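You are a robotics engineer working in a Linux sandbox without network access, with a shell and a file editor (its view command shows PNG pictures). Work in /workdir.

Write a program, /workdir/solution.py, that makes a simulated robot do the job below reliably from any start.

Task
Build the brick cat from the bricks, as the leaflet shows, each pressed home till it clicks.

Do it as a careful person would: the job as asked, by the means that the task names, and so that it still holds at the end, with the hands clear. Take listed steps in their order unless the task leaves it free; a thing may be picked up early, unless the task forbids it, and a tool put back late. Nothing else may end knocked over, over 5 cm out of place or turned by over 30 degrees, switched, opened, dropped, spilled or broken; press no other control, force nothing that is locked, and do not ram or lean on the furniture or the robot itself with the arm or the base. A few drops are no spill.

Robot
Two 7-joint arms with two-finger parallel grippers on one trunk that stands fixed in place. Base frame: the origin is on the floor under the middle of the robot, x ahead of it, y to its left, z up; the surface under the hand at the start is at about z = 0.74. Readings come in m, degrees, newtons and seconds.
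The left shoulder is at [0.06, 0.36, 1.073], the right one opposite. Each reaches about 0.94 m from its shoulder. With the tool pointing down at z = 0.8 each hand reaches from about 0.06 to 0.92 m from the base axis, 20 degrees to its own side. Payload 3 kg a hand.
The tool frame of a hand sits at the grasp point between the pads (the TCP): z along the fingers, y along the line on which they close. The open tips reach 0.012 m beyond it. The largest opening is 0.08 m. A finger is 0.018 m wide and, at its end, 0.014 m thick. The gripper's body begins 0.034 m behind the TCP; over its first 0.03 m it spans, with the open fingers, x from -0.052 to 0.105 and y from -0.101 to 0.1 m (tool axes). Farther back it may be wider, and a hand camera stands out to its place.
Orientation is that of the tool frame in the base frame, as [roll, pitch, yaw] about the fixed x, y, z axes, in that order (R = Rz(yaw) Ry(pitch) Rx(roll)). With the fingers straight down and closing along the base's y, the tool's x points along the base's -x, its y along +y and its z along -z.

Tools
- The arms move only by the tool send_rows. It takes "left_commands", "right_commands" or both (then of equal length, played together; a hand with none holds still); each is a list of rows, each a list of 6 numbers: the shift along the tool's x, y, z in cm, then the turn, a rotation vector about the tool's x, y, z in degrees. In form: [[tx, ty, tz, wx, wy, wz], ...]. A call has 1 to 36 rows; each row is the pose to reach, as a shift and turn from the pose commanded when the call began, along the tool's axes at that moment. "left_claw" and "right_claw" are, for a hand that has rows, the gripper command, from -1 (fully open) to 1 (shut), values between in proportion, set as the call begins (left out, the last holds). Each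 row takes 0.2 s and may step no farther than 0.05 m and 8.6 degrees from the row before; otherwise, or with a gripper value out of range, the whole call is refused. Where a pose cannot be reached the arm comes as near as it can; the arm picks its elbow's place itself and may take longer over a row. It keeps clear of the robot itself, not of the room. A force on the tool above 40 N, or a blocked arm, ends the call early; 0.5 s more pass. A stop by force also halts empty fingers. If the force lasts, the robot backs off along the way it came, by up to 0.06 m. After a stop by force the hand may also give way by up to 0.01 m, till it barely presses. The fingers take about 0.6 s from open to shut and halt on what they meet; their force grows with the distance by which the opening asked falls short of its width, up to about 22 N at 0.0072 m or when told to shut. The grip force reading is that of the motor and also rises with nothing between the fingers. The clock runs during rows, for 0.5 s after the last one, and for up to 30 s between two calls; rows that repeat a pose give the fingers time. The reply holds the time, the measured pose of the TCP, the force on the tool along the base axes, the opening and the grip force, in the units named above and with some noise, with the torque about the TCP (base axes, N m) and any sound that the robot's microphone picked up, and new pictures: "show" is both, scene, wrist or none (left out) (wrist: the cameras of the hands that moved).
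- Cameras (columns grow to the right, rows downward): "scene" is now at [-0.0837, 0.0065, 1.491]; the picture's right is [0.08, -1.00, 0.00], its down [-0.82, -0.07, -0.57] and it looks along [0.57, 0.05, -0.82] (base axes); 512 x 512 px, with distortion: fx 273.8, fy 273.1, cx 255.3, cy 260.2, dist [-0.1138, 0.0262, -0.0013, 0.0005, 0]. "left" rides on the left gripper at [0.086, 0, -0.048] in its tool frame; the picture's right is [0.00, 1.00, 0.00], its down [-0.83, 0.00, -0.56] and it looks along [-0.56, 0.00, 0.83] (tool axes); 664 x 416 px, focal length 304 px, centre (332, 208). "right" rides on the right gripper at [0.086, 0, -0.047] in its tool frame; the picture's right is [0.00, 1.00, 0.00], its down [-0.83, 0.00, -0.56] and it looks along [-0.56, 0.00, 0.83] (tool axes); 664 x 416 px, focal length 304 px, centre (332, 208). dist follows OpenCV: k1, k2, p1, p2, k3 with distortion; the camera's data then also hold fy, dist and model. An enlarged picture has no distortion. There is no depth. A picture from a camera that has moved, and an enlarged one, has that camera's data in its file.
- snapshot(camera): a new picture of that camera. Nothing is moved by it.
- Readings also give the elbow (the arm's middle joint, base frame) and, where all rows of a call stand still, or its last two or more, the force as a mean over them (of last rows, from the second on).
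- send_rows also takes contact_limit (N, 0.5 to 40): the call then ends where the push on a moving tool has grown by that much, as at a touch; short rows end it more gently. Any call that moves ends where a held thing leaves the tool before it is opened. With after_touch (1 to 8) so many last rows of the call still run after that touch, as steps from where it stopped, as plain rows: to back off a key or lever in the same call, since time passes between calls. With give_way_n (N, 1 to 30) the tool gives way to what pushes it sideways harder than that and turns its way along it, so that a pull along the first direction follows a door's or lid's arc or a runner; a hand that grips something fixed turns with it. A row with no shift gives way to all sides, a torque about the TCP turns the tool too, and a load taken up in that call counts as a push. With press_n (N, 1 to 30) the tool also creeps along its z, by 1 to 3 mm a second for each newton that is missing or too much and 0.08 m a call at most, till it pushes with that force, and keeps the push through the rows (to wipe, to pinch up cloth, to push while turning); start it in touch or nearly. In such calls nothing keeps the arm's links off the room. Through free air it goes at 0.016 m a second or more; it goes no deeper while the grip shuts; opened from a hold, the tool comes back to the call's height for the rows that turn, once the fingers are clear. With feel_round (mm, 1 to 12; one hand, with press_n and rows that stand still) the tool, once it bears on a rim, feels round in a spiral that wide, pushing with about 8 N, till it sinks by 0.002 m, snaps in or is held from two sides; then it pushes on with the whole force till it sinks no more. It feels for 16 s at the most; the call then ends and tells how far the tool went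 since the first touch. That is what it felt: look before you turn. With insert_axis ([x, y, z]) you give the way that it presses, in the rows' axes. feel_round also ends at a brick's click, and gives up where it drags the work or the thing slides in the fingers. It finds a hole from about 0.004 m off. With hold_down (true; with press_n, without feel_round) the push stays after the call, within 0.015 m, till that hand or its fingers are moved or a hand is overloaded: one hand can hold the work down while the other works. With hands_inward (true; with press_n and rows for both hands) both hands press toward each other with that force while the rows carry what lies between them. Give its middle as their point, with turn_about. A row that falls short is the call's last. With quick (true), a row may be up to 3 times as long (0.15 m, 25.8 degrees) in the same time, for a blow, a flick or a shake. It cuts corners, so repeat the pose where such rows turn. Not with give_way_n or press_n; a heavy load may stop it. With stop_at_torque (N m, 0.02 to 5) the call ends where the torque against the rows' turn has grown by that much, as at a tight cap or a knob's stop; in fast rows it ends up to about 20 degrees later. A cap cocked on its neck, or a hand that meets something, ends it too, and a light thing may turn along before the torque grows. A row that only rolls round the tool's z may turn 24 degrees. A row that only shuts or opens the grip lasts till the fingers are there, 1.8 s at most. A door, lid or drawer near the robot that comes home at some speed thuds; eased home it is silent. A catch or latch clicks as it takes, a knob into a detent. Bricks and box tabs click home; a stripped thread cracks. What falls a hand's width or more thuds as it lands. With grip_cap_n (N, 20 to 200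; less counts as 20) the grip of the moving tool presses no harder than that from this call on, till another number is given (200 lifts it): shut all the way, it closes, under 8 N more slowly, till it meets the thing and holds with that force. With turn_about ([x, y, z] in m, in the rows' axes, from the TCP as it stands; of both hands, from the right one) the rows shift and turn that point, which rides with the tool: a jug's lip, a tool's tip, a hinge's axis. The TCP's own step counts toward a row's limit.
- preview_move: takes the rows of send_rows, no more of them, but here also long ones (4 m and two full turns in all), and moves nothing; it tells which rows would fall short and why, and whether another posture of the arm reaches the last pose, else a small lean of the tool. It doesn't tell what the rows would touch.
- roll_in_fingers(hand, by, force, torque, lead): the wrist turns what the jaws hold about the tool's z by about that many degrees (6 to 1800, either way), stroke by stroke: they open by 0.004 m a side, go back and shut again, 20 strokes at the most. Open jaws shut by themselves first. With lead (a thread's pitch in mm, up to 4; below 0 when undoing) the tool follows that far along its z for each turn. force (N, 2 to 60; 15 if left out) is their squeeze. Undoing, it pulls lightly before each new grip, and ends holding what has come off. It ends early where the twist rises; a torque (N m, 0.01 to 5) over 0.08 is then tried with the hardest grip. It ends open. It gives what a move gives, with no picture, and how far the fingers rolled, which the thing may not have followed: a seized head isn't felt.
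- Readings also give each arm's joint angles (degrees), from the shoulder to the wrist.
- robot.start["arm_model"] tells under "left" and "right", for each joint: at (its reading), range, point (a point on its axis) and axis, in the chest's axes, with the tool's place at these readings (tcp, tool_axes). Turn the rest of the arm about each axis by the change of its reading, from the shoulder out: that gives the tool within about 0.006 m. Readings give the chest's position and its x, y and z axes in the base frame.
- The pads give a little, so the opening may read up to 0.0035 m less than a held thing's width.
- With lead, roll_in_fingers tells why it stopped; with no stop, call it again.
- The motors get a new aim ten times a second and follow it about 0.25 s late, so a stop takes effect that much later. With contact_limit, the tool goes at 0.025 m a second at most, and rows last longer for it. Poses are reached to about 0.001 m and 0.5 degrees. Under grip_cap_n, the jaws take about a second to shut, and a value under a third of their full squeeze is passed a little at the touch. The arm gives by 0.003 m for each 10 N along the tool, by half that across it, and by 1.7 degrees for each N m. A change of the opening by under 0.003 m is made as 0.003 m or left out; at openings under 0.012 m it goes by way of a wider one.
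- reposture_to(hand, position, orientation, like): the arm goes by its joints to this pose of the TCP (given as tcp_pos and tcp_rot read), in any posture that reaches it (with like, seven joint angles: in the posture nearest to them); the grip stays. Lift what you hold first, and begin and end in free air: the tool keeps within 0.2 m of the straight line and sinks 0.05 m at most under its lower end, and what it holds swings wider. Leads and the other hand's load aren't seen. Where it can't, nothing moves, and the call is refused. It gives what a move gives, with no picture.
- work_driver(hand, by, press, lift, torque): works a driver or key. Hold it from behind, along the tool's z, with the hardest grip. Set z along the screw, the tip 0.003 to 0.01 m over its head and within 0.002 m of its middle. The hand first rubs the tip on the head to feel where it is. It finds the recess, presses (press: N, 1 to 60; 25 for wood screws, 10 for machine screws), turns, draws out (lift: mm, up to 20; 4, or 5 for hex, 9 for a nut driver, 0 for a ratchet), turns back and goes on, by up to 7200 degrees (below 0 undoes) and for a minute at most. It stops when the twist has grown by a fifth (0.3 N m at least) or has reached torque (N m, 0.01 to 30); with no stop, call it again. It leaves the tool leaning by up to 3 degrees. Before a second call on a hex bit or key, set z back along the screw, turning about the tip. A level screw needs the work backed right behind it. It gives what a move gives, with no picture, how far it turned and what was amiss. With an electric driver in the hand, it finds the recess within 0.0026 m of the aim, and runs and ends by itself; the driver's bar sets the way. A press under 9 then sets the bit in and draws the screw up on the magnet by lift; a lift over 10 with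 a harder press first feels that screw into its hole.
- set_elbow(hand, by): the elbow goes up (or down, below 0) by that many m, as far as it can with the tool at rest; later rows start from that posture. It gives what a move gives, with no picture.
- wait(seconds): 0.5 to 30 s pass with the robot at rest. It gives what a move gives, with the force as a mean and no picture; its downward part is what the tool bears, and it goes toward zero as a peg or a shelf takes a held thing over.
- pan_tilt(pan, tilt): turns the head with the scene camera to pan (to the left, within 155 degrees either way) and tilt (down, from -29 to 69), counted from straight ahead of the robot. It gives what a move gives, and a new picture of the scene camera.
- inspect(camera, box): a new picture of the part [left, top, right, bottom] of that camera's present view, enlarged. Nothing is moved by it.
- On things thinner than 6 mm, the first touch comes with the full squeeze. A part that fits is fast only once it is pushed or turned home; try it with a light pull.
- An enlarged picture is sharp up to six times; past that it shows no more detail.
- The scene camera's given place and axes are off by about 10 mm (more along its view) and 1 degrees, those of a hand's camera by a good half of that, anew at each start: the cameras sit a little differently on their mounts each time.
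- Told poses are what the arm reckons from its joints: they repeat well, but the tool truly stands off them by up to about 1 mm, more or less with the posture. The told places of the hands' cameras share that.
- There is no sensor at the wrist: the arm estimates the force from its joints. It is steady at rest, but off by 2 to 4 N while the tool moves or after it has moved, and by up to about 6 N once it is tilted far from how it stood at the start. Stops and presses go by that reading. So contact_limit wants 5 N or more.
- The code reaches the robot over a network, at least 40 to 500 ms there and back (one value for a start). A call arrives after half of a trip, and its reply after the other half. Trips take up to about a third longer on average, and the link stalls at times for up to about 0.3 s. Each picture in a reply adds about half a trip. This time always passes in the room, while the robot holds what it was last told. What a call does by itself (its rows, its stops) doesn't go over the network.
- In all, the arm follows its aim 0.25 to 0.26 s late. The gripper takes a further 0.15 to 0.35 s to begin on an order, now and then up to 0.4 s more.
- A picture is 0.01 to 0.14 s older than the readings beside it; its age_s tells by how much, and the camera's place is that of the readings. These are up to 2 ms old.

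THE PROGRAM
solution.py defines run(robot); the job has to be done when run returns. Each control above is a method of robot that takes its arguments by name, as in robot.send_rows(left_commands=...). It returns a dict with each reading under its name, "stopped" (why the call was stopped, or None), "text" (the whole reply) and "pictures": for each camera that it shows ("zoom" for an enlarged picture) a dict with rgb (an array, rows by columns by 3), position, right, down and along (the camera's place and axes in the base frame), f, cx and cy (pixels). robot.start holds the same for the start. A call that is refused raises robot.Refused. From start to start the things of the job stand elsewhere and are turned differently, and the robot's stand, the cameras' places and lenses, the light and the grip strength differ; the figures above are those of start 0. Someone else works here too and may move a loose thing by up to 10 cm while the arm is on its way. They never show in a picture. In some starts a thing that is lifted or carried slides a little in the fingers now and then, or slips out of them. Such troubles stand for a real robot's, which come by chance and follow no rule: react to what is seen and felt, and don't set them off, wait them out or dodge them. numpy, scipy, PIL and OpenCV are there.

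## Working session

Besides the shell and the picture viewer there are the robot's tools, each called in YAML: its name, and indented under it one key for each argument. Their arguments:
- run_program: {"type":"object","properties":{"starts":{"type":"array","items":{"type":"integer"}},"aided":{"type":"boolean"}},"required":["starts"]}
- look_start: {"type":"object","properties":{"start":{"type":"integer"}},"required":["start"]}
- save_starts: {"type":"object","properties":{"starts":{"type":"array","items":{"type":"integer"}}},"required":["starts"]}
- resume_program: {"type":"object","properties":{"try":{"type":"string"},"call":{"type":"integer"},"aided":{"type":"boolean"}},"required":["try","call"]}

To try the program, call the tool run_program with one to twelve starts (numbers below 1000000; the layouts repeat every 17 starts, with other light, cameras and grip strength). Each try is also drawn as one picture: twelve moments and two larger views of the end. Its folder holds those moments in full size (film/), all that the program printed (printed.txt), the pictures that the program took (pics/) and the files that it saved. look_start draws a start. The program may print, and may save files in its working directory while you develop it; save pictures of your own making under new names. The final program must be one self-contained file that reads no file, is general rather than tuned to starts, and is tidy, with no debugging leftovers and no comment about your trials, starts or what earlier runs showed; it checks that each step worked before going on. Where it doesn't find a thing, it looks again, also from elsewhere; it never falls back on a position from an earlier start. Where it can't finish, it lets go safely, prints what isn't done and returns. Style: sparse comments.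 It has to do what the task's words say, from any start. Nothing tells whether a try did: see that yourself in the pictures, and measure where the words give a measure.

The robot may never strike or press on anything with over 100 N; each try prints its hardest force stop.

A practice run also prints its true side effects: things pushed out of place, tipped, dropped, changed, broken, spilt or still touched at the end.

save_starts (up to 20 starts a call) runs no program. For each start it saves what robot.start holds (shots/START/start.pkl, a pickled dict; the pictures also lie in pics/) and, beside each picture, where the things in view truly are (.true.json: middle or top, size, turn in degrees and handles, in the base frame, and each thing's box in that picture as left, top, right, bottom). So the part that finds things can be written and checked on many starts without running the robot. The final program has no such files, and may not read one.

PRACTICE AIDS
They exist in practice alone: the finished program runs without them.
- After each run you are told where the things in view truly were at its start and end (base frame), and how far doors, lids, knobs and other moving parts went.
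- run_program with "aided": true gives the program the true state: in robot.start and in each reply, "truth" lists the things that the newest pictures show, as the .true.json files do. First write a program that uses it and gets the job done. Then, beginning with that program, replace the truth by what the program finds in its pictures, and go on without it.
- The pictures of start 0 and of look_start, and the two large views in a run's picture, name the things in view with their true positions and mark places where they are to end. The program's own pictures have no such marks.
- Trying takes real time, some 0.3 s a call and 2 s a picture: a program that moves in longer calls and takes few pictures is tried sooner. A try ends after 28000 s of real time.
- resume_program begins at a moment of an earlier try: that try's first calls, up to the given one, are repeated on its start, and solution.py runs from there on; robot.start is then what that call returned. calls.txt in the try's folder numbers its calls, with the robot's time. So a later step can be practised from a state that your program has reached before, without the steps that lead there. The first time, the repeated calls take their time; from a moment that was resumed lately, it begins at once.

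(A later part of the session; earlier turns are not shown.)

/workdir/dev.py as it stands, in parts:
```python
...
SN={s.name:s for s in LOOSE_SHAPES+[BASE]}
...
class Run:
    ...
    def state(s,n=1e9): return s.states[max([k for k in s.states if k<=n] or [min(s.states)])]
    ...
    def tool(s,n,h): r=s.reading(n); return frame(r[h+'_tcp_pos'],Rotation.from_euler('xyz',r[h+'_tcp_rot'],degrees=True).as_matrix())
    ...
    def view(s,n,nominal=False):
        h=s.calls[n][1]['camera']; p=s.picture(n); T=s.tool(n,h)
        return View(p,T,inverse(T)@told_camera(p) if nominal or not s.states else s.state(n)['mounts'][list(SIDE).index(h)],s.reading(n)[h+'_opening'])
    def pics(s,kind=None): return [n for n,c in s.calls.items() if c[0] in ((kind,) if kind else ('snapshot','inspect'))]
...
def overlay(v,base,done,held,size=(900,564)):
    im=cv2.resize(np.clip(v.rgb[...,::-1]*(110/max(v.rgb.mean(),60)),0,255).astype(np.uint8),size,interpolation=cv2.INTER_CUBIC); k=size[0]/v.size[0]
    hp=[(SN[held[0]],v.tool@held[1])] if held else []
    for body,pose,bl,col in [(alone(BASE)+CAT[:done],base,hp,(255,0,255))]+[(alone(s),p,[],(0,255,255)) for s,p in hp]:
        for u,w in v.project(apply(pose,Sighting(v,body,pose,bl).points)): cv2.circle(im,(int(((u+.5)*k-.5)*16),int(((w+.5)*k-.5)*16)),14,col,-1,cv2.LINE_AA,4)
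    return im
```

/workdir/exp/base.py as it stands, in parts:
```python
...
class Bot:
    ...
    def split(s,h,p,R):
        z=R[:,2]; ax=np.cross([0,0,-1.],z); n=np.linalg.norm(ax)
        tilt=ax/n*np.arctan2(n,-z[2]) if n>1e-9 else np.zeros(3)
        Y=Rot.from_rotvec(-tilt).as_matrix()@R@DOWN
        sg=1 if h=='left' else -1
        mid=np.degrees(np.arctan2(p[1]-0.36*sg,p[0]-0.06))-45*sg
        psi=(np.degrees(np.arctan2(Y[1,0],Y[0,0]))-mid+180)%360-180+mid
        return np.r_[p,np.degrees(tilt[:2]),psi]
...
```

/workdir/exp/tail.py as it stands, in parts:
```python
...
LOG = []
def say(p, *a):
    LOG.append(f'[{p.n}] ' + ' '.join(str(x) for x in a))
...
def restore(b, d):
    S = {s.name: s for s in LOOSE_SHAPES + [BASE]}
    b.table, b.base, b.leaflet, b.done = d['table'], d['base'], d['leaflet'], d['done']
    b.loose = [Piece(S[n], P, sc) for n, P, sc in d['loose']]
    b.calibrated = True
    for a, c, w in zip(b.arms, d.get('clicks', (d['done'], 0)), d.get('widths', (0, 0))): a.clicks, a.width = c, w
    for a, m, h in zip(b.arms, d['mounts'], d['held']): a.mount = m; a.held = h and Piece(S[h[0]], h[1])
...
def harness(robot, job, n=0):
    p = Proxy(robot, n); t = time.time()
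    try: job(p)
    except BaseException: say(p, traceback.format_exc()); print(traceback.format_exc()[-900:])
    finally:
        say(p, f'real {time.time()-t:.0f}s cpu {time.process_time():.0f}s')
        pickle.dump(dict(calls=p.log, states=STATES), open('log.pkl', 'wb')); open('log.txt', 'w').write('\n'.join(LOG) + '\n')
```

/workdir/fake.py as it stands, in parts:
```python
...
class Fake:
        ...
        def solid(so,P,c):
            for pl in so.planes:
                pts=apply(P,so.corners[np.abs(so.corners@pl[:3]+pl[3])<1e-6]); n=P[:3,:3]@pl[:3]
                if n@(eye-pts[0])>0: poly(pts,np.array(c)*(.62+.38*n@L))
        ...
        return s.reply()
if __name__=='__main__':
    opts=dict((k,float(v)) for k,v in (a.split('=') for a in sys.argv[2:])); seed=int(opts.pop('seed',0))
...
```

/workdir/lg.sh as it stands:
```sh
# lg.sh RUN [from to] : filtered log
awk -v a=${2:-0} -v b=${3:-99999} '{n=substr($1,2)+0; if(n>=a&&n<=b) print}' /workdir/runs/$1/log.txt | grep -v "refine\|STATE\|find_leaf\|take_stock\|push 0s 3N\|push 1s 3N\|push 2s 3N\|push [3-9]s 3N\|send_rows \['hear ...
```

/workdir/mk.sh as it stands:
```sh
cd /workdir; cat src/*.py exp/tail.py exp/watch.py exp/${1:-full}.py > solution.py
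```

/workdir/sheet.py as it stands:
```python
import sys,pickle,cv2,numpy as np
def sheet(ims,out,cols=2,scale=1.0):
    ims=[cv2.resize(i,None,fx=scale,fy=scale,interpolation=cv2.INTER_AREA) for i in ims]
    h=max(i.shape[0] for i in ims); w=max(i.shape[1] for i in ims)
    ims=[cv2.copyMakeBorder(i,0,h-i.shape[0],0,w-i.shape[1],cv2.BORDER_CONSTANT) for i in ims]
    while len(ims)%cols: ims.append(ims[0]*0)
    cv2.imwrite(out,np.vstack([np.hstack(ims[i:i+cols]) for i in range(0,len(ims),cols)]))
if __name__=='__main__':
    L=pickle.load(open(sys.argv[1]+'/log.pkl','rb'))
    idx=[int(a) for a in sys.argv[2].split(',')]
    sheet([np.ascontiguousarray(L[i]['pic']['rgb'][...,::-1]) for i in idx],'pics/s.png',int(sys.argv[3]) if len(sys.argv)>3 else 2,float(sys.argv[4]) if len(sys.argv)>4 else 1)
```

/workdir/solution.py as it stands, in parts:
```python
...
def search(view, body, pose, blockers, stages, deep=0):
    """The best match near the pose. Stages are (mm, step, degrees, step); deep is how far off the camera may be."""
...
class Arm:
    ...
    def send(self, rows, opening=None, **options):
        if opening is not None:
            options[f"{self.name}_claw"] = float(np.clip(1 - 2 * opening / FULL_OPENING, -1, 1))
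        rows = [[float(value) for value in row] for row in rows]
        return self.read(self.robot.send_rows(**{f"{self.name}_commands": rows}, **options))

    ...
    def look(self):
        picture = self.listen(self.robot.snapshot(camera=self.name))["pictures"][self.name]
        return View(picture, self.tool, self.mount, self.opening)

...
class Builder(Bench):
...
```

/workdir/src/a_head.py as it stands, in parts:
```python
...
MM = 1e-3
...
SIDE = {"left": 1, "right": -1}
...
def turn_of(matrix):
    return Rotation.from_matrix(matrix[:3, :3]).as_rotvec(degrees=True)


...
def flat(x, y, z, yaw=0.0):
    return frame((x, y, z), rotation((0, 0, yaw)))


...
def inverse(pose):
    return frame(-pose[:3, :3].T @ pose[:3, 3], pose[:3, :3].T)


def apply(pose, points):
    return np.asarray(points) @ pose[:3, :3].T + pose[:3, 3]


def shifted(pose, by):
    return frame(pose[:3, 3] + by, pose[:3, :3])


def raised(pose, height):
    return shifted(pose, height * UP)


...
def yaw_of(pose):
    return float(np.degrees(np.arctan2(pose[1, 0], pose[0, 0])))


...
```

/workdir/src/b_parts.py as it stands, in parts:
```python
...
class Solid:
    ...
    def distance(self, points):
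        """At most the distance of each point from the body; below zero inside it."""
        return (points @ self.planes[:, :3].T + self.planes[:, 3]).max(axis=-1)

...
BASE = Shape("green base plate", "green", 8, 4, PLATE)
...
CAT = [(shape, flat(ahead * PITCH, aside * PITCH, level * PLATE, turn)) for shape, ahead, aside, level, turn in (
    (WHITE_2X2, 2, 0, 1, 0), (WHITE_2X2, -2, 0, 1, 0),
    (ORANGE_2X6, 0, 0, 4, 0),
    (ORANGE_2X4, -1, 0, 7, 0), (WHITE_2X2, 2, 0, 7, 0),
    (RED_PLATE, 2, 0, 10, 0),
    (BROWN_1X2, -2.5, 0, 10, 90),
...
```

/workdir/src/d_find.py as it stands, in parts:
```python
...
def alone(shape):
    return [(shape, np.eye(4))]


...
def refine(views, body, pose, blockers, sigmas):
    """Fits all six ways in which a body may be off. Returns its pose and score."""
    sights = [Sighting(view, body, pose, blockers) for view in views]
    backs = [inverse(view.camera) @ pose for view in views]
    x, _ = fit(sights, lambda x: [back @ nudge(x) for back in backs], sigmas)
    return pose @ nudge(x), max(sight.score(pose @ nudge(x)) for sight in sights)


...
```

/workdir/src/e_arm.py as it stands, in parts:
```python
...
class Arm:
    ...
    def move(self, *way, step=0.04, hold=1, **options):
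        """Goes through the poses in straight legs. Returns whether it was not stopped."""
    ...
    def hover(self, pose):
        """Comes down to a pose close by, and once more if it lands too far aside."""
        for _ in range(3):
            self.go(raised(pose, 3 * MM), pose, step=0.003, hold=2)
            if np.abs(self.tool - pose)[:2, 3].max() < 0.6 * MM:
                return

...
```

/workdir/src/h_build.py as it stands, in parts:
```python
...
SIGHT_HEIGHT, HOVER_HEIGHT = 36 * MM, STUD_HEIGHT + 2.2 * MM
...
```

View /tmp/a.png

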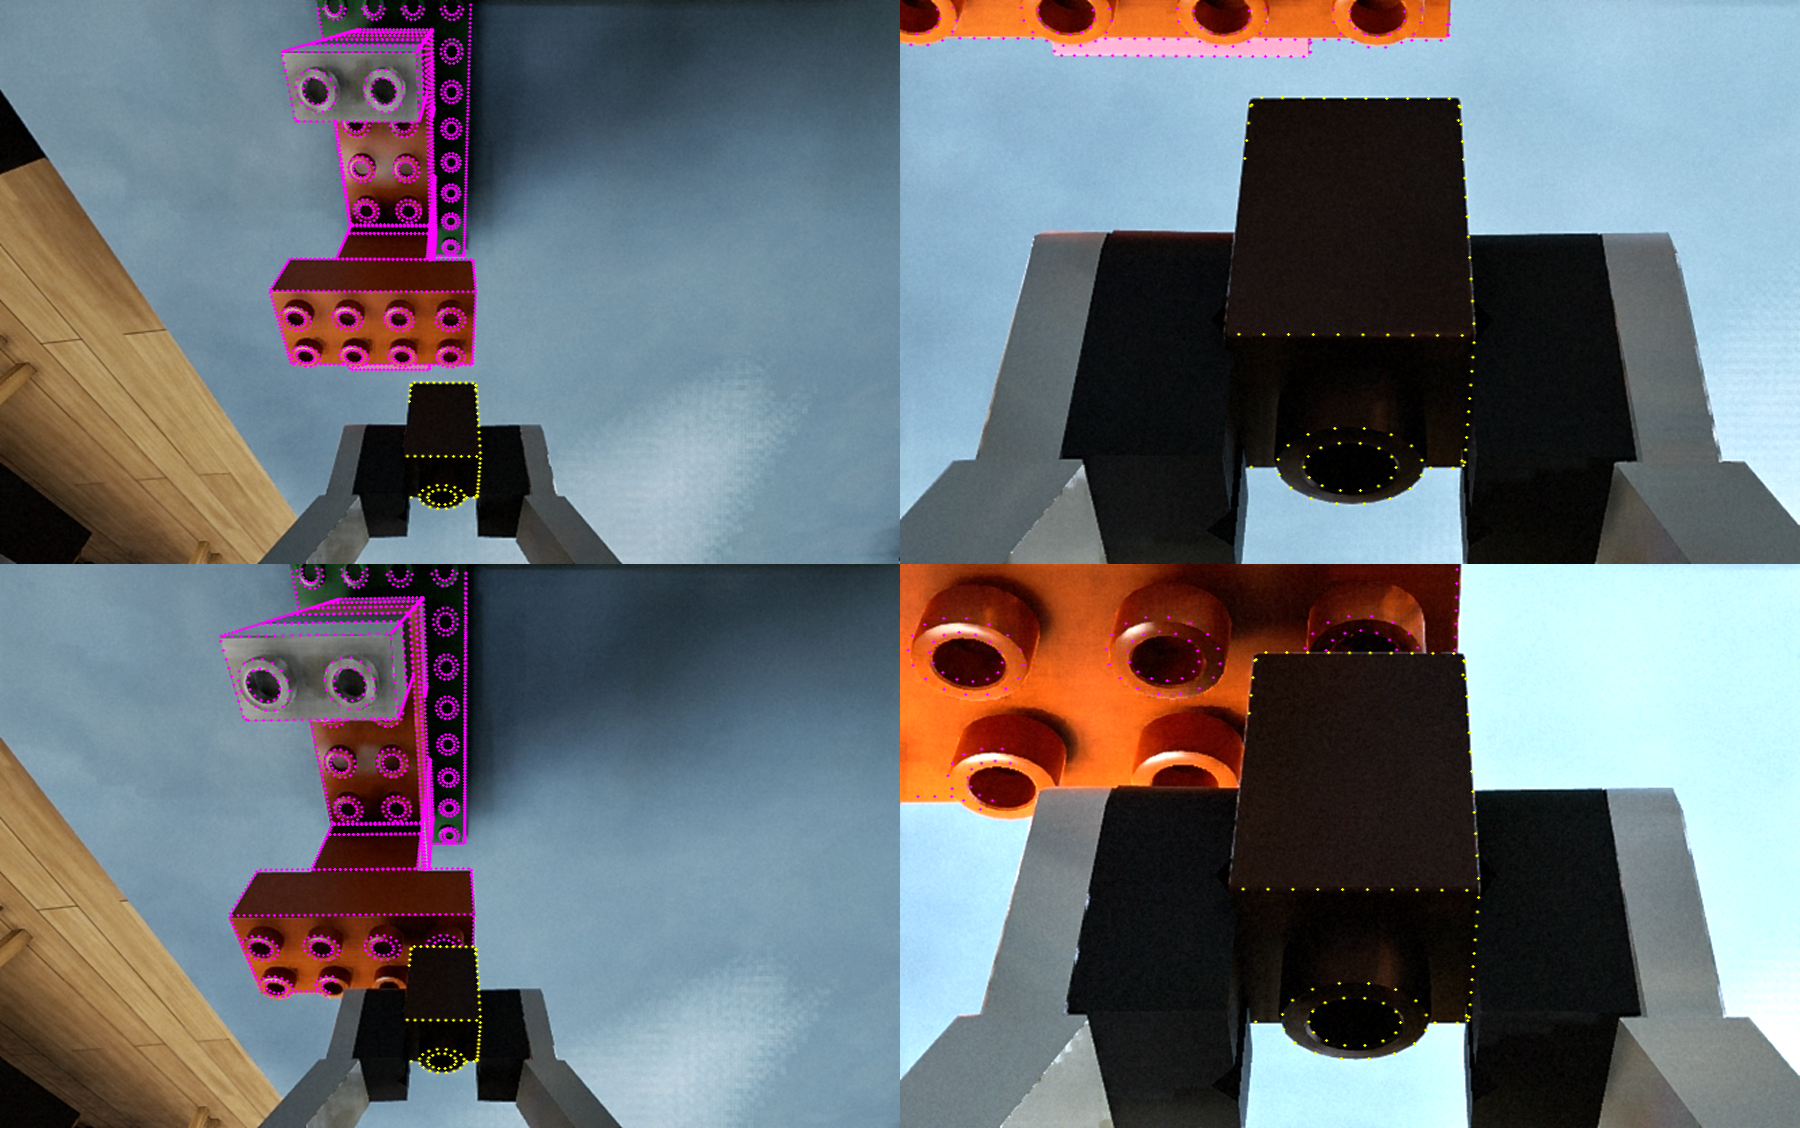

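```bash
cd /workdir; nproc; cat > t7.py <<'E'
from dev import *
import multiprocessing as mp
def carriers(step):
    shape, at = CAT[step]
    return [(o,t) for o,t in alone(BASE)+CAT[:step] if len(o.studs) and (shape.solid.distance(apply(inverse(at)@t, np.c_[o.studs,np.full(len(o.studs),o.top)]))<0).any()]
def one(name):
    r=Run(name); out=[]
    for n,st in sorted(r.states.items()):
        if 'home' not in st: continue
        i=list(SIDE).index(st['arm']); h=st['held'][i]
        if not h: continue
        vs=[r.view(n-1),r.view(n)]; d=st['done']; tool=vs[0].tool
        bl=[(SN[h[0]],tool@h[1])]
        cat=alone(BASE)+CAT[:d]
        g,sc=refine(vs,cat,st['base'],bl,(3,3,2,.02,.02,2))
        g6,sc6=refine(vs,cat,g,bl,(3,3,2,1,1,2))
        at=st['at']; loc=[(o,inverse(at)@t) for o,t in carriers(d)]
        rest=[(o,g@t) for o,t in cat if not any(t is t2 for _,t2 in carriers(d))]
        l,scl=refine(vs,loc,g@at,bl+rest,(3,3,2,.02,.02,2))
        hf=flat(0,0,0,yaw_of(tool))
        def df(P):
            e=hf[:3,:3].T@(P-g@at)[:3,3]/MM; ray=hf[:3,:3].T@(g@at-vs[0].camera)[:3,3]
            return np.r_[e-e[2]*ray/ray[2]][:2], e[2]
        out.append(f"{n} {d} {st['arm'][0]} gz {(g[2,3]-st['table'])/MM:.1f} 6dof {df(g6@at)[0]} {df(g6@at)[1]:.1f} tilt {turn_of(inverse(g)@g6)[:2]} local {df(l)[0]} {df(l)[1]:.1f} yaw {yaw_of(l)-yaw_of(g@at):.2f} sc {sc:.2f} {sc6:.2f} {scl:.2f}")
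    return name,out
if __name__=='__main__':
    for name,out in mp.Pool(4).map(one,sys.argv[1:]):
        print(name); print('\n'.join(out))
E
python t7.py 020_start106 020_start108 020_start118 020_start103 | cut -c1-150
```

```text
2
020_start106
108 0 r gz 0.0 6dof [-0.02  0.01] 0.1 tilt [-0.1  -0.14] local [-0.  0.] 0.0 yaw 0.00 sc 0.77 0.77 0.77
127 1 l gz -0.0 6dof [-0. -0.] 0.0 tilt [0.04 0.04] local [0.01 0.01] -0.1 yaw 0.02 sc 0.75 0.75 0.75
146 2 r gz -0.1 6dof [-0.06 -0.02] 0.1 tilt [0.08 0.09] local [-0.28 -0.07] 0.6 yaw 0.05 sc 0.80 0.81 0.95
165 3 r gz 0.2 6dof [-0.01  0.04] 0.0 tilt [-0.09  0.02] local [-0.12  0.04] 0.3 yaw 0.02 sc 0.75 0.75 0.84
184 4 l gz 0.0 6dof [ 0.04 -0.01] -0.1 tilt [-0.11  0.13] local [0.08 0.01] -0.1 yaw 0.09 sc 0.82 0.82 0.82
204 5 l gz 0.0 6dof [-0.   -0.02] 0.0 tilt [-0.09 -0.03] local [ 0.01 -0.01] -0.1 yaw 0.02 sc 0.73 0.74 0.78
223 6 r gz 0.1 6dof [0.01 0.05] -0.0 tilt [-0.12 -0.05] local [-0.05  0.08] 0.3 yaw -0.10 sc 0.72 0.72 0.85
241 7 l gz 0.4 6dof [-0.08 -0.05] -0.1 tilt [-0.15 -0.05] local [-0.1  -0.09] -0.1 yaw 0.20 sc 0.74 0.74 0.76
259 8 l gz -0.2 6dof [-0.05 -0.05] 0.0 tilt [0.06 0.08] local [-0.05 -0.03] -0.7 yaw 0.08 sc 0.79 0.76 0.87
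269 8 l gz 0.3 6dof [-0.    0.01] -0.0 tilt [ 0.03 -0.04] local [-0.14  0.08] -0.1 yaw -0.17 sc 0.72 0.72 0.78
284 9 l gz 0.2 6dof [-0.   -0.02] 0.0 tilt [-0.06 -0.03] local [ 0.02 -0.  ] -0.2 yaw 0.11 sc 0.73 0.74 0.76
307 10 r gz 0.5 6dof [-0.13  0.2 ] -0.1 tilt [-0.25 -0.16] local [-0.2  0.2] -0.1 yaw -0.31 sc 0.79 0.86 0.73
325 11 l gz -0.0 6dof [ 0.01 -0.01] 0.0 tilt [-0.01 -0.03] local [0.12 0.  ] -0.2 yaw 0.15 sc 0.80 0.80 0.84
334 11 l gz 0.6 6dof [0.05 0.01] -0.2 tilt [-0.28  0.09] local [ 0.01 -0.14] -0.1 yaw 0.08 sc 0.58 0.60 0.74
341 11 l gz 0.1 6dof [-0.09 -0.31] 0.1 tilt [-0.31 -0.02] local [0.48 0.16] -1.5 yaw 1.61 sc 0.53 0.54 0.46
348 11 l gz 0.3 6dof [-0.03 -0.48] 0.1 tilt [-0.37  0.04] local [ 0.33 -0.21] -1.3 yaw 1.42 sc 0.50 0.52 0.34
355 11 l gz 0.1 6dof [-0.13 -0.59] 0.2 tilt [-0.45  0.07] local [ 0.   -0.39] -0.4 yaw 0.96 sc 0.48 0.52 0.21
364 11 l gz 0.1 6dof [-0.14 -0.42] 0.2 tilt [-0.53 -0.04] local [ 0.02 -0.44] -0.2 yaw 1.09 sc 0.46 0.52 0.16
379 11 l gz 0.3 6dof [-0.08 -0.3 ] 0.1 tilt [-0.55 -0.02] local [-0.06 -0.34] 0.7 yaw 0.43 sc 0.41 0.46 0.01
386 11 l gz -0.1 6dof [-0.07 -0.44] 0.2 tilt [-0.39 -0.03] local [0.22 0.14] -0.0 yaw 0.15 sc 0.45 0.48 -0.00
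395 11 l gz -0.0 6dof [-0.05 -0.64] 0.2 tilt [-0.52 -0.03] local [0.11 0.08] 0.0 yaw 0.39 sc 0.44 0.48 -0.01
402 11 l gz -0.0 6dof [ 0.02 -0.61] 0.1 tilt [-0.49  0.02] local [-0.39 -0.02] 0.3 yaw -0.22 sc 0.44 0.48 -0.00
420 11 r gz -0.0 6dof [-0.13  0.18] 0.0 tilt [-0.22 -0.16] local [0.08 0.  ] 0.0 yaw -0.55 sc 0.29 0.30 0.31
429 11 r gz -0.2 6dof [-0.68  0.13] 0.4 tilt [-0.11 -0.24] local [-0.52  0.24] 0.6 yaw 0.35 sc 0.35 0.38 -0.03
481 12 l gz 0.4 6dof [-0.37 -0.15] 0.4 tilt [-0.13  0.03] local [-0.46  0.33] -0.3 yaw -0.21 sc 0.40 0.43 0.03
020_start108
66 0 l gz -0.1 6dof [0.01 0.01] -0.1 tilt [-0.08  0.26] local [0. 0.] -0.0 yaw -0.00 sc 0.84 0.84 0.84
86 1 r gz 1.2 6dof [-0.08 -0.01] 0.1 tilt [-0.19 -0.05] local [-0.08  0.01] 0.0 yaw 0.04 sc 0.74 0.75 0.75
104 2 r gz 1.1 6dof [-0.04  0.02] 0.1 tilt [-0.05  0.06] local [-0.55  0.07] 1.3 yaw -0.09 sc 0.77 0.79 0.79
122 3 r gz 1.2 6dof [-0.04  0.07] 0.1 tilt [-0.11  0.05] local [-0.32  0.08] 0.9 yaw -0.01 sc 0.69 0.69 0.75
141 4 l gz -0.0 6dof [0.12 0.04] -0.1 tilt [-0.07  0.15] local [0.13 0.07] 1.0 yaw -0.06 sc 0.71 0.70 0.75
163 5 l gz 0.2 6dof [0. 0.] 0.0 tilt [-0.01  0.  ] local [-0.03  0.04] 0.6 yaw -0.02 sc 0.73 0.74 0.87
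182 6 r gz 0.8 6dof [0.03 0.01] 0.1 tilt [-0.1   0.02] local [0.09 0.1 ] 0.4 yaw -0.00 sc 0.80 0.79 0.85
200 7 l gz -0.1 6dof [ 0.03 -0.02] 0.0 tilt [-0.08  0.02] local [0.09 0.03] -0.2 yaw -0.04 sc 0.75 0.76 0.75
218 8 l gz 0.0 6dof [0.02 0.  ] 0.0 tilt [0.04 0.02] local [-0.17 -0.07] -0.9 yaw -0.14 sc 0.85 0.85 0.85
235 9 l gz 0.2 6dof [0.05 0.05] 0.0 tilt [-0.08  0.08] local [0.03 0.1 ] 0.2 yaw -0.19 sc 0.77 0.76 0.77
244 9 l gz 0.1 6dof [0.05 0.02] -0.3 tilt [-0.05 -0.24] local [-0.07  0.06] -0.2 yaw -0.10 sc 0.79 0.79 0.73
263 10 r gz 0.4 6dof [-1.06  0.08] 1.1 tilt [-0.03 -0.4 ] local [-0.96 -0.08] 2.1 yaw -0.45 sc 0.58 0.72 0.70
281 11 l gz -0.1 6dof [0.22 0.09] 0.2 tilt [-0.1   0.27] local [0.13 0.06] -0.2 yaw -0.05 sc 0.73 0.81 0.78
290 11 l gz -0.1 6dof [0.17 0.18] 0.0 tilt [-0.25  0.16] local [0.19 0.13] 0.0 yaw -0.32 sc 0.72 0.71 0.75
297 11 l gz -0.2 6dof [0.31 0.26] -0.1 tilt [-0.49  0.14] local [0.28 0.31] 0.1 yaw -0.49 sc 0.66 0.72 0.79
304 11 l gz 0.0 6dof [0.72 0.83] -0.4 tilt [-0.85  0.03] local [0.86 0.93] 0.1 yaw -1.74 sc 0.55 0.75 0.72
311 11 l gz 0.2 6dof [0.   0.32] 0.0 tilt [-0.28  0.03] local [0.55 0.24] 0.2 yaw -1.70 sc 0.55 0.56 0.41
318 11 l gz 0.2 6dof [0.09 0.34] -0.1 tilt [-0.29 -0.  ] local [0.53 0.23] 0.1 yaw -1.37 sc 0.56 0.59 0.37
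325 11 l gz 0.2 6dof [-0.08  0.4 ] -0.1 tilt [-0.64 -0.06] local [ 0.19 -0.05] -0.4 yaw -0.94 sc 0.43 0.54 0.41
332 11 l gz 0.2 6dof [0.3  0.27] -0.1 tilt [-0.47 -0.07] local [0.58 0.25] 0.3 yaw -2.06 sc 0.44 0.49 0.51
339 11 l gz 0.3 6dof [-0.23  0.46] -0.0 tilt [-0.38 -0.12] local [0.33 0.52] 0.1 yaw -1.29 sc 0.41 0.46 0.11
346 11 l gz 0.2 6dof [-0.12  0.33] 0.1 tilt [-0.33 -0.25] local [0.24 0.23] 0.4 yaw -1.87 sc 0.37 0.42 0.49
364 11 r gz 0.5 6dof [-0.04  0.19] -0.1 tilt [-0.41 -0.01] local [ 0.06 -0.06] -0.2 yaw -0.15 sc 0.41 0.45 0.39
373 11 r gz -0.1 6dof [-0.09  0.58] -0.0 tilt [-0.77 -0.28] local [-0.02  0.53] 0.6 yaw -0.60 sc 0.33 0.43 0.15
380 11 r gz -0.3 6dof [-0.56  0.05] -0.0 tilt [-0.07 -0.26] local [-0.33 -0.  ] 0.2 yaw 0.38 sc 0.34 0.36 -0.01
439 12 l gz 0.2 6dof [0.11 0.52] -0.1 tilt [-0.42  0.16] local [0.17 0.55] -0.5 yaw 0.11 sc 0.65 0.70 0.79
456 12 l gz 0.2 6dof [-0.09 -0.1 ] 0.1 tilt [0.03 0.05] local [-0.47  0.79] -0.9 yaw -0.58 sc 0.22 0.22 0.04
020_start118
97 0 l gz 0.3 6dof [ 0. -0.] 0.0 tilt [-0.02  0.03] local [-0. -0.] 0.0 yaw 0.00 sc 0.80 0.81 0.81
115 1 l gz 0.3 6dof [-0.02  0.  ] 0.0 tilt [0.23 0.05] local [-0.   -0.01] -0.0 yaw 0.01 sc 0.81 0.83 0.81
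157 2 r gz -0.2 6dof [-0.14 -0.05] 0.3 tilt [-0.27 -0.3 ] local [-0.   -0.12] 0.1 yaw 0.09 sc 0.91 0.92 1.02
177 3 r gz -0.2 6dof [-0.   -0.02] 0.0 tilt [-0.06 -0.05] local [-0.03 -0.03] 0.3 yaw 0.04 sc 0.84 0.84 0.87
195 4 r gz 0.1 6dof [-0.02 -0.01] 0.0 tilt [-0.1  -0.03] local [-0.01  0.02] 0.0 yaw 0.07 sc 0.81 0.80 0.81
216 5 l gz 0.2 6dof [-0.07  0.09] 0.0 tilt [-0.17 -0.14] local [-0.1   0.06] 0.2 yaw -0.12 sc 0.68 0.70 0.83
235 6 r gz -0.0 6dof [ 0.08 -0.09] 0.0 tilt [-0.15 -0.1 ] local [ 0.14 -0.09] 0.6 yaw 0.01 sc 0.73 0.74 0.85
254 7 l gz 0.3 6dof [ 0.03 -0.11] 0.0 tilt [-0.2  0.2] local [-0.24 -0.2 ] 0.8 yaw 0.51 sc 0.70 0.70 0.70
272 8 l gz -0.1 6dof [ 0.07 -0.01] 0.2 tilt [-0.14  0.09] local [0.11 0.01] -0.3 yaw -0.64 sc 0.76 0.77 0.79
289 9 l gz 0.1 6dof [-0.01  0.09] -0.0 tilt [-0.23 -0.03] local [-0.03  0.11] 0.1 yaw -0.21 sc 0.75 0.78 0.79
309 10 l gz 0.0 6dof [0.11 0.07] -0.2 tilt [-0.23  0.14] local [-0.15  0.07] 0.3 yaw -0.06 sc 0.76 0.77 0.71
326 11 l gz 0.2 6dof [-0.01 -0.09] -0.1 tilt [-0.21  0.22] local [ 0.03 -0.07] -0.1 yaw 0.36 sc 0.69 0.71 0.77
336 11 l gz 0.4 6dof [ 0.08 -0.1 ] -0.1 tilt [-0.21  0.16] local [-0.15 -0.06] -0.1 yaw -0.04 sc 0.72 0.73 0.70
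351 12 l gz 0.5 6dof [-0.1   0.16] 0.1 tilt [-0.31  0.04] local [-0.09  0.21] -0.1 yaw -0.16 sc 0.66 0.67 0.83
020_start103
111 0 l gz -0.2 6dof [-0.01 -0.  ] -0.0 tilt [0.08 0.14] local [-0.  0.] -0.0 yaw -0.00 sc 0.77 0.78 0.77
164 1 l gz 0.0 6dof [0.02 0.  ] 0.0 tilt [ 0.08 -0.1 ] local [ 0.02 -0.  ] -0.0 yaw 0.01 sc 0.76 0.76 0.70
183 2 r gz 0.5 6dof [-0.11 -0.  ] 0.2 tilt [0.04 0.2 ] local [-0.35 -0.07] 0.6 yaw 0.09 sc 0.74 0.75 0.88
201 3 r gz 0.5 6dof [ 0.01 -0.02] 0.0 tilt [ 0.13 -0.05] local [-0.01 -0.06] 0.0 yaw -0.05 sc 0.70 0.70 0.80
211 3 r gz 0.6 6dof [ 0.01 -0.04] -0.0 tilt [-0.03 -0.05] local [-0.04 -0.12] 0.0 yaw 0.10 sc 0.66 0.67 0.74
229 4 l gz -0.0 6dof [ 0.07 -0.  ] -0.1 tilt [-0.    0.14] local [0.04 0.01] 1.1 yaw -0.01 sc 0.70 0.70 0.71
239 4 l gz 0.2 6dof [-0.15 -0.04] 0.1 tilt [ 0.12 -0.29] local [-0.38  0.1 ] 0.9 yaw -0.18 sc 0.72 0.74 0.93
258 5 l gz 0.5 6dof [ 0.01 -0.  ] -0.0 tilt [-0.04  0.12] local [-0.01 -0.02] -0.2 yaw 0.13 sc 0.69 0.69 0.69
277 6 r gz 0.2 6dof [0.06 0.04] 0.1 tilt [-0.2  -0.01] local [0.06 0.13] 0.4 yaw -0.06 sc 0.71 0.72 0.75
295 7 l gz 0.2 6dof [ 0.   -0.01] 0.0 tilt [-0.05 -0.02] local [ 0.04 -0.04] -0.4 yaw 0.17 sc 0.72 0.72 0.77
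313 8 l gz 0.3 6dof [-0.03 -0.01] -0.0 tilt [-0.04 -0.03] local [ 0.   -0.14] -1.3 yaw -0.36 sc 0.70 0.70 0.61
330 9 l gz 1.1 6dof [0.05 0.01] 0.2 tilt [-0.    0.14] local [0.05 0.01] 0.7 yaw 0.13 sc 0.63 0.65 0.72
351 10 r gz 0.3 6dof [0.   0.06] -0.0 tilt [-0.08  0.02] local [0.01 0.11] 0.4 yaw -0.23 sc 0.71 0.73 0.74
371 11 l gz 0.7 6dof [-0.01 -0.01] 0.0 tilt [-0.04  0.01] local [-0.26  0.1 ] -1.1 yaw -0.16 sc 0.74 0.73 0.81
388 12 l gz 0.1 6dof [-0.03 -0.05] 0.0 tilt [-0.17  0.05] local [-0.1  -0.22] -1.0 yaw -0.05 sc 0.69 0.72 0.78
```

```bash
cd /workdir
cat > exp/probe.py <<'E'
def resume(robot, name):
    d = pickle.load(open(f'/workdir/runs/{name}/log.pkl', 'rb')); t = robot.start['time_s']
    n = min((k for k in d['calls'] if 'time_s' in d['calls'][k][2]), key=lambda k: abs(d['calls'][k][2]['time_s'] - t))
    return n, d['states'][max(k for k in d['states'] if k <= n)]
def setup(p, st):
    global b, arm, home, base0, P
    b = Builder(p); restore(b, st); arm = b.arms[list(SIDE).index(st['arm'])]; home = st['home']; arm.width = arm.opening; base0 = b.base; P = p
def step(*ds, hold=2, **k):
    rows = [np.r_[arm.tool[:3, :3].T @ np.array(d, float) / 10, 0, 0, 0] for d in ds]
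    return arm.send(rows + rows[-1:] * hold, **k)
def tell(tag, r=None, look=True):
    s = f'{tag} tool {(arm.tool - home)[:3, 3] / MM} F {arm.force} {(r or {}).get("heard", "")}'
    if look:
        v = arm.look(); bl = [(arm.held.shape, arm.tool @ arm.held.pose)] if arm.held else []
        g = search(v, b.cat(), b.base, bl, ((3, 1, 2, 1),)); g, sc = refine([v], b.cat(), g, bl, (3, 3, 1, 1, 1, 2)); g, sc = refine([v], b.cat(), g, bl, (3, 3, 1, 1, 1, 2))
        at = CAT[min(b.done, 12)][1]; s += f' site {(g @ at - base0 @ at)[:3, 3] / MM} turn {turn_of(g @ inverse(base0))} sc {sc:.2f}'; b.base = flat(*g[:2, 3], b.table, yaw_of(g))
    say(P, s)
def run(robot):
    n, st = resume(robot, RUN)
    def job(p):
        setup(p, st); tell('start'); experiment()
        print('\n'.join(' '.join(l.split()).replace('[ ', '[') for l in LOG if 'send_rows' not in l))
    harness(robot, job, n)
E
cat > exp/e1.py <<'E'
RUN = '020_start106'
def experiment():
    tell('out', step((3, 0, 0)))
    for k in range(3): tell('down', step((0, 0, -1)))
    for k in range(5): tell('in', step((-1, 0, 0)))
    for k in range(2): tell('down', step((0, 0, -1)))
E
echo 'cd /workdir; cat src/*.py exp/tail.py exp/watch.py exp/${1:-full}.py ${2:+exp/$2.py} > solution.py' > mk.sh; sh mk.sh probe e1; grep -n "^ *32[6-9]" runs/020_start106/calls.txt | cut -c1-150
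```

```text
326:326 612.3 s send_rows
327:327 614.0 s send_rows
328:328 615.6 s send_rows
329:329 618.2 s send_rows
```

resume_program:
  try: "020_start106"
  call: 328

```text
start 106: the program ran to its end; ended at 634 s after 25 calls; force stops 0; side effects: brick cat is still touched; picture: runs/021_start106/film.png
truly, at the start (base frame, m): green base plate middle [0.715, -0.029, 0.745], turned -99.0 degrees; white two-by-two brick middle [0.806, -0.03, 0.752], turned 119.0 degrees; white two-by-two brick middle [0.708, 0.201, 0.752], turned 68.0 degrees; orange two-by-six brick middle [0.789, -0.197, 0.752], turned 98.0 degrees; orange two-by-four brick middle [0.713, -0.226, 0.752], turned 84.0 degrees; white two-by-two brick middle [0.815, 0.161, 0.752], turned 85.0 degrees; red two-by-two building plate middle [0.705, 0.273, 0.745], turned 92.0 degrees; brown one-by-two brick middle [0.565, -0.087, 0.752], turned 104.0 degrees; orange two-by-three brick middle [0.845, 0.26, 0.752], turned 91.0 degrees; white one-by-two brick middle [0.656, 0.326, 0.752], turned 62.0 degrees; orange two-by-four brick middle [0.579, 0.246, 0.752], turned -92.0 degrees; pink one-by-two building tile middle [0.639, -0.142, 0.743], turned -65.0 degrees; brown one-by-two sloped brick middle [0.728, 0.085, 0.752], turned 92.0 degrees; brown one-by-two sloped brick middle [0.758, 0.173, 0.752], turned 95.0 degrees
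truly, at the end (base frame, m): green base plate middle [0.703, -0.015, 0.745], turned -98.0 degrees; white two-by-two brick middle [0.698, -0.047, 0.758], turned 82.0 degrees; white two-by-two brick middle [0.698, -0.047, 0.797], turned 82.0 degrees; orange two-by-six brick middle [0.703, -0.015, 0.777], turned 82.0 degrees; orange two-by-four brick middle [0.705, 0.0, 0.797], turned 82.0 degrees; white two-by-two brick middle [0.707, 0.016, 0.758], turned 82.0 degrees; red two-by-two building plate middle [0.698, -0.047, 0.809], turned 82.0 degrees; brown one-by-two brick middle [0.709, 0.024, 0.816], turned 172.0 degrees; orange two-by-three brick middle [0.697, -0.055, 0.822], turned 82.0 degrees; white one-by-two brick middle [0.709, 0.024, 0.835], turned -8.0 degrees; orange two-by-four brick middle [0.699, -0.047, 0.841], turned -8.0 degrees; pink one-by-two building tile middle [0.695, -0.071, 0.833], turned -8.0 degrees; brown one-by-two sloped brick middle [0.722, -0.051, 0.863], turned -98.0 degrees; brown one-by-two sloped brick middle [0.758, 0.173, 0.752], turned 95.0 degrees; leaflet middle [1.056, 0.102, 0.873], turned -72.0 degrees
[331] start tool [-0.29 0.39 6.16] F [0.6 -0.3 -0.3] site [-0.23 -0.03 -0.03] turn [0.05 0.02 -0.05] sc 0.65
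[333] out tool [2.91 -0.31 6.06] F [-1.1 -0.4 0. ] site [-0.16 -0.1 -0.15] turn [0.04 0.05 -0.06] sc 0.63
[335] down tool [2.81 -0.11 5.26] F [-0.2 -1. -0.4] site [-0.23 0.16 0.15] turn [0.02 0.03 -0.06] sc 0.64
[337] down tool [2.81 -0.31 4.16] F [-0.1 -1.4 -0.9] site [-0.25 -0.06 -0.03] turn [0.05 0.03 -0.08] sc 0.65
[339] down tool [2.91 -0.31 3.76] F [-0.2 -1. 0.9] site [-0.21 -0.03 -0.02] turn [-0. 0.06 0.01] sc 0.65
[341] in tool [2.11 0.09 3.96] F [0.1 -0.6 3.1] site [-0.26 -0.19 0.22] turn [0.02 0.15 -0.05] sc 0.66
[343] in tool [1.51 -0.01 3.86] F [0.6 -1.2 2.9] site [-0.21 -0.27 0.11] turn [0.01 0.05 -0.02] sc 0.65
[345] in tool [0.71 -0.11 3.96] F [0.5 -1.9 3.3] site [-0.21 -0.28 0.23] turn [0.01 0.06 -0.04] sc 0.65
[347] in tool [-0.49 0.19 4.06] F [0.7 -2.4 3.1] site [-0.29 0.14 0.33] turn [0.08 0.09 -0.03] sc 0.64
[349] in tool [-0.99 -0.11 3.76] F [0.7 -2.8 2.4] site [-0.52 0.01 0.21] turn [0.01 0.04 0.01] sc 0.66
[351] down tool [-1.59 0.19 2.56] F [-0.8 -1.8 3.5] site [-1.52 1.07 0.24] turn [0.02 0.06 0.29] sc 0.64
[353] down tool [-1.59 0.19 2.56] F [-0.7 -2.1 3.2] site [-1.52 1.09 0.26] turn [0. 0.06 0.27] sc 0.64
```

```bash
cd /workdir
cat > exp/e1.py <<'E'
RUN = '020_start106'
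def scrub(force, radius):
    angles = np.linspace(0, 2.25 * np.pi, int(14 * radius) + 2)
    rows = [np.zeros(6)] + [np.r_[radius * np.cos(a) / 10, radius * np.sin(a) / 10, 0, 0, 0, 0] for a in angles] + [np.zeros(6)] * 2
    return arm.send(rows, press_n=force)
def press(f, n=8): return arm.send(np.zeros((n, 6)), press_n=f)
def experiment():
    at = CAT[11][1]
    for off in ((1.3, 0), (0, 1.4), (-1.1, -1.1), (0, 0), (1.6, -1.6), (-1.9, 0.5)):
        goal = shifted(home, (b.base @ at - base0 @ at)[:3, 3] * (1, 1, 0) + MM * np.r_[np.array(off) + (-0.07, -0.88), 0])
        arm.hover(raised(goal, HOVER_HEIGHT)); say(P, 'TRIAL', off, (arm.tool - goal)[:2, 3] / MM + off)
        tell('touch', press(3), False)
        tell('scrub1', scrub(3, 1.2), False)
        if (arm.tool - home)[2, 3] > 3.3 * MM: tell('scrub2', scrub(3, 2.2), False)
        arm.move(raised(arm.tool, 5 * MM), step=0.002, hold=2); tell('up')
E
sh mk.sh probe e1
```

```text
(no output)
```

resume_program:
  try: "020_start106"
  call: 328

```text
start 106: the program ran to its end; ended at 705 s after 37 calls; force stops 0; side effects: brick cat is still touched; picture: runs/022_start106/film.png
truly, at the start (base frame, m): green base plate middle [0.715, -0.029, 0.745], turned -99.0 degrees; white two-by-two brick middle [0.806, -0.03, 0.752], turned 119.0 degrees; white two-by-two brick middle [0.708, 0.201, 0.752], turned 68.0 degrees; orange two-by-six brick middle [0.789, -0.197, 0.752], turned 98.0 degrees; orange two-by-four brick middle [0.713, -0.226, 0.752], turned 84.0 degrees; white two-by-two brick middle [0.815, 0.161, 0.752], turned 85.0 degrees; red two-by-two building plate middle [0.705, 0.273, 0.745], turned 92.0 degrees; brown one-by-two brick middle [0.565, -0.087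, 0.752], turned 104.0 degrees; orange two-by-three brick middle [0.845, 0.26, 0.752], turned 91.0 degrees; white one-by-two brick middle [0.656, 0.326, 0.752], turned 62.0 degrees; orange two-by-four brick middle [0.579, 0.246, 0.752], turned -92.0 degrees; pink one-by-two building tile middle [0.639, -0.142, 0.743], turned -65.0 degrees; brown one-by-two sloped brick middle [0.728, 0.085, 0.752], turned 92.0 degrees; brown one-by-two sloped brick middle [0.758, 0.173, 0.752], turned 95.0 degrees
truly, at the end (base frame, m): green base plate middle [0.709, -0.027, 0.745], turned -99.0 degrees; white two-by-two brick middle [0.704, -0.059, 0.758], turned 81.0 degrees; white two-by-two brick middle [0.704, -0.059, 0.797], turned 81.0 degrees; orange two-by-six brick middle [0.709, -0.027, 0.777], turned 81.0 degrees; orange two-by-four brick middle [0.712, -0.011, 0.797], turned 81.0 degrees; white two-by-two brick middle [0.714, 0.005, 0.758], turned 81.0 degrees; red two-by-two building plate middle [0.704, -0.059, 0.809], turned 81.0 degrees; brown one-by-two brick middle [0.715, 0.013, 0.816], turned 171.0 degrees; orange two-by-three brick middle [0.703, -0.067, 0.822], turned 81.0 degrees; white one-by-two brick middle [0.715, 0.013, 0.835], turned -9.0 degrees; orange two-by-four brick middle [0.705, -0.059, 0.841], turned -9.0 degrees; pink one-by-two building tile middle [0.701, -0.082, 0.833], turned -9.0 degrees; brown one-by-two sloped brick middle [0.726, -0.063, 0.869], turned -98.0 degrees; brown one-by-two sloped brick middle [0.758, 0.173, 0.752], turned 95.0 degrees; leaflet middle [1.056, 0.102, 0.873], turned -72.0 degrees
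[331] start tool [-0.29 0.39 6.16] F [0.6 -0.3 -0.3] site [-0.23 -0.02 -0.04] turn [0.04 0.03 -0.05] sc 0.65
[332] TRIAL (1.3, 0) [1.86 -0.49]
[333] touch tool [1.71 -1.21 4.26] F [-1.1 -0.8 2.6]
[334] scrub1 tool [2.11 -0.71 2.66] F [0. 0.2 1.2]
[336] up tool [1.51 -1.21 6.26] F [0.7 -2.2 -0.7] site [1.28 -3.54 0.14] turn [0.26 -0.23 -1.22] sc 0.34
[337] TRIAL (0, 1.4) [-0.15 1.23]
[338] touch tool [1.71 -2.51 3.96] F [-0.6 0. 2.9]
[339] scrub1 tool [1.71 -1.81 3.96] F [-0.2 0.3 3.1]
[340] scrub2 tool [1.71 -2.01 3.76] F [-0.4 0. 3.5]
[342] up tool [0.91 -2.21 7.36] F [-0.2 -2. -0.4] site [3.87 -1.08 -0.18] turn [-0.01 0.12 0.7 ] sc 0.63
[343] TRIAL (-1.1, -1.1) [-0.67 -1.04]
[344] touch tool [3.31 -3.11 3.76] F [0.2 -1.2 3.6]
[345] scrub1 tool [3.31 -2.61 3.76] F [-0.2 -0.1 3.7]
[346] scrub2 tool [3.21 -2.11 2.16] F [-1.3 1.4 3.4]
[348] up tool [2.91 -3.11 6.66] F [-1. 0.2 -0.7] site [3.55 -4.19 1.75] turn [-0.31 0.04 -1.5 ] sc 0.30
[349] TRIAL (0, 0) [0.2 -0.35]
[350] touch tool [3.71 -6.31 2.46] F [-1.5 0.1 1.8]
[351] scrub1 tool [3.21 -5.21 2.46] F [-1. -1.1 2. ]
[353] up tool [3.21 -5.61 6.16] F [-0.3 -1.1 -1.4] site [3.19 -8.08 0.5 ] turn [0.2 0.18 -2.62] sc 0.32
[354] TRIAL (1.6, -1.6) [1.93 -1.45]
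[355] touch tool [4.51 -10.21 2.66] F [0.3 0. 2.3]
[356] scrub1 tool [4.71 -10.11 2.46] F [0.3 0.7 2.4]
[358] up tool [5.21 -10.01 7.06] F [-0.6 -0.7 0.4] site [4.47 -11.58 -0.33] turn [-0.09 0.21 -4.88] sc 0.23
[360] TRIAL (-1.9, 0.5) [-1.68 0.49]
[361] touch tool [2.41 -12.01 3.96] F [-0.1 -0.7 2.8]
[362] scrub1 tool [2.21 -12.41 4.06] F [-0.1 0.6 3.9]
[363] scrub2 tool [2.51 -12.11 3.76] F [-1.5 -0.9 2.2]
[365] up tool [1.91 -12.31 8.36] F [0.6 -0.8 -0.5] site [4.37 -11.54 -0.19] turn [0.25 0.8 -2.11] sc 0.49
```

```bash
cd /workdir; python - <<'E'
from dev import *
ims=[]
for name,n in (('020_start108',281),('020_start108',290),('020_start114',303),('020_start114',312),('020_start112',322),('020_start114',286)):
    r=Run(name); n=min(r.pics('inspect'),key=lambda k:abs(k-n)); v=r.view(n); st=r.state(n); h=[x for x in st['held'] if x][0]; print(name,n,h[1][:3,3]/MM)
    ims.append(overlay(v,st['base'],st['done'],h,(664,416)))
cv2.imwrite('/tmp/a.png',np.vstack([np.hstack(ims[i:i+2]) for i in (0,2,4)]))
E
sh lg.sh 020_start114 296 320; sh lg.sh 020_start112 312 326;  sh lg.sh 020_start108 274 284
```

```text
020_start108 281 [ 6.28  0.07 20.94]
020_start108 290 [ 5.95 -0.   21.1 ]
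020_start114 303 [-8.04 -0.   17.75]
020_start114 314 [-7.76 -0.18 19.18]
020_start112 322 [-1.82  0.56 12.53]
020_start114 286 [ 2.02 -0.59 13.4 ]
[300] pick 17s right brown sloped brick (610.6,145.1,740.6|122.0) grip [-5. 0. 20.] [0. -0. 122.] op 0.015 held [-5.25 0. 20.48]
[303] watch_held 2s [-8.04 -0. 17.75] [-16.36 -11.8 ] yaw -0.00
[303] watch_base 0s (676.5,-22.7,740.6|-54.3) [0.01 -0. ]
[303] sight 2s home (713.9,-33.6,868.9|125.7) caught False slack 54 heading -54
[308] hover 10s aim [0. 0.] [-0.28 1.79 6.95] [0.04 0.03 -0.09] F [0.3 0.5 16.3]
[309] push 5s 7N [-0.58 0.59 7.05] F [0.8 -0.3 6.2] 
[310] push 4s 9N [-0.78 0.49 6.95] F [1.9 0. 8.6] 
[314] watch_held 2s [-7.76 -0.18 19.18] [9.82 7.86] yaw -0.00
[314] watch_base 0s (676.4,-24.5,740.9|-54.5) [0. 0.]
[314] sight 2s home (711.9,-32.6,869.6|125.5) caught False slack 65 heading -54
[315] hover 2s aim [0. 0.] [0.43 -0.13 6.86] [0.28 0.25 0.14] F [0.3 -3. -0.7]
[316] push 4s 7N [0.73 0.07 -1.34] F [0.5 -2.7 6.6] 
[317] push 4s 9N [1.03 0.07 -1.34] F [-0.2 -3. 9.9] 
[318] push 4s 11N [1.03 0.17 -1.44] F [-0.2 -1.7 11.2] 
[316] send_rows ["stopped in row 13 (right hand): the force on the tool changed by as much as was asked; the commanded pose now lies on the row's line, as far along as th
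[319] pick 20s right pink tile (673.1,-261.6,740.4|63.0) grip [-0. -4. 13.] [0. -0. 153.03] op 0.0308 held [-4.32 0. 12.78]
[322] watch_held 2s [-1.82 0.56 12.53] [22.83 -2.68] yaw 0.00
[322] watch_base 0s (690.2,-36.2,740.8|-97.6) [-0.01 -0. ]
[322] sight 2s home (683.9,-88.6,842.6|-97.6) caught False slack 72 heading 82
[322] add_next TROUBLE the pink tile cannot be set on as it is held
[322] work TROUBLE the pink tile cannot be set on as it is held
[324] send_rows ["stopped in row 7 (right hand): the force on the tool changed by as much as was asked; the commanded pose now lies on the row's line, as far along as the
[326] set_down 13s (640.0,-140.0,740.4|83.3)
[278] pick 14s left brown sloped brick (774.8,122.2,740.8|93.4) grip [-5. 0. 20.] [0. -0. -86.58] op 0.0146 held [5.44 0. 20.53]
[281] watch_held 3s [6.28 0.07 20.94] [-4.09 2.58] yaw 0.00
[281] watch_base 0s (694.3,5.1,740.6|-123.9) [0.03 -0.01]
[281] sight 3s home (699.0,-31.1,870.7|-123.9) caught False slack 51 heading 56
[284] hover 2s aim [0. 0.] [0.47 0.2 6.78] [-0.07 0.06 0.24] F [-0.9 1.4 0.7]
```

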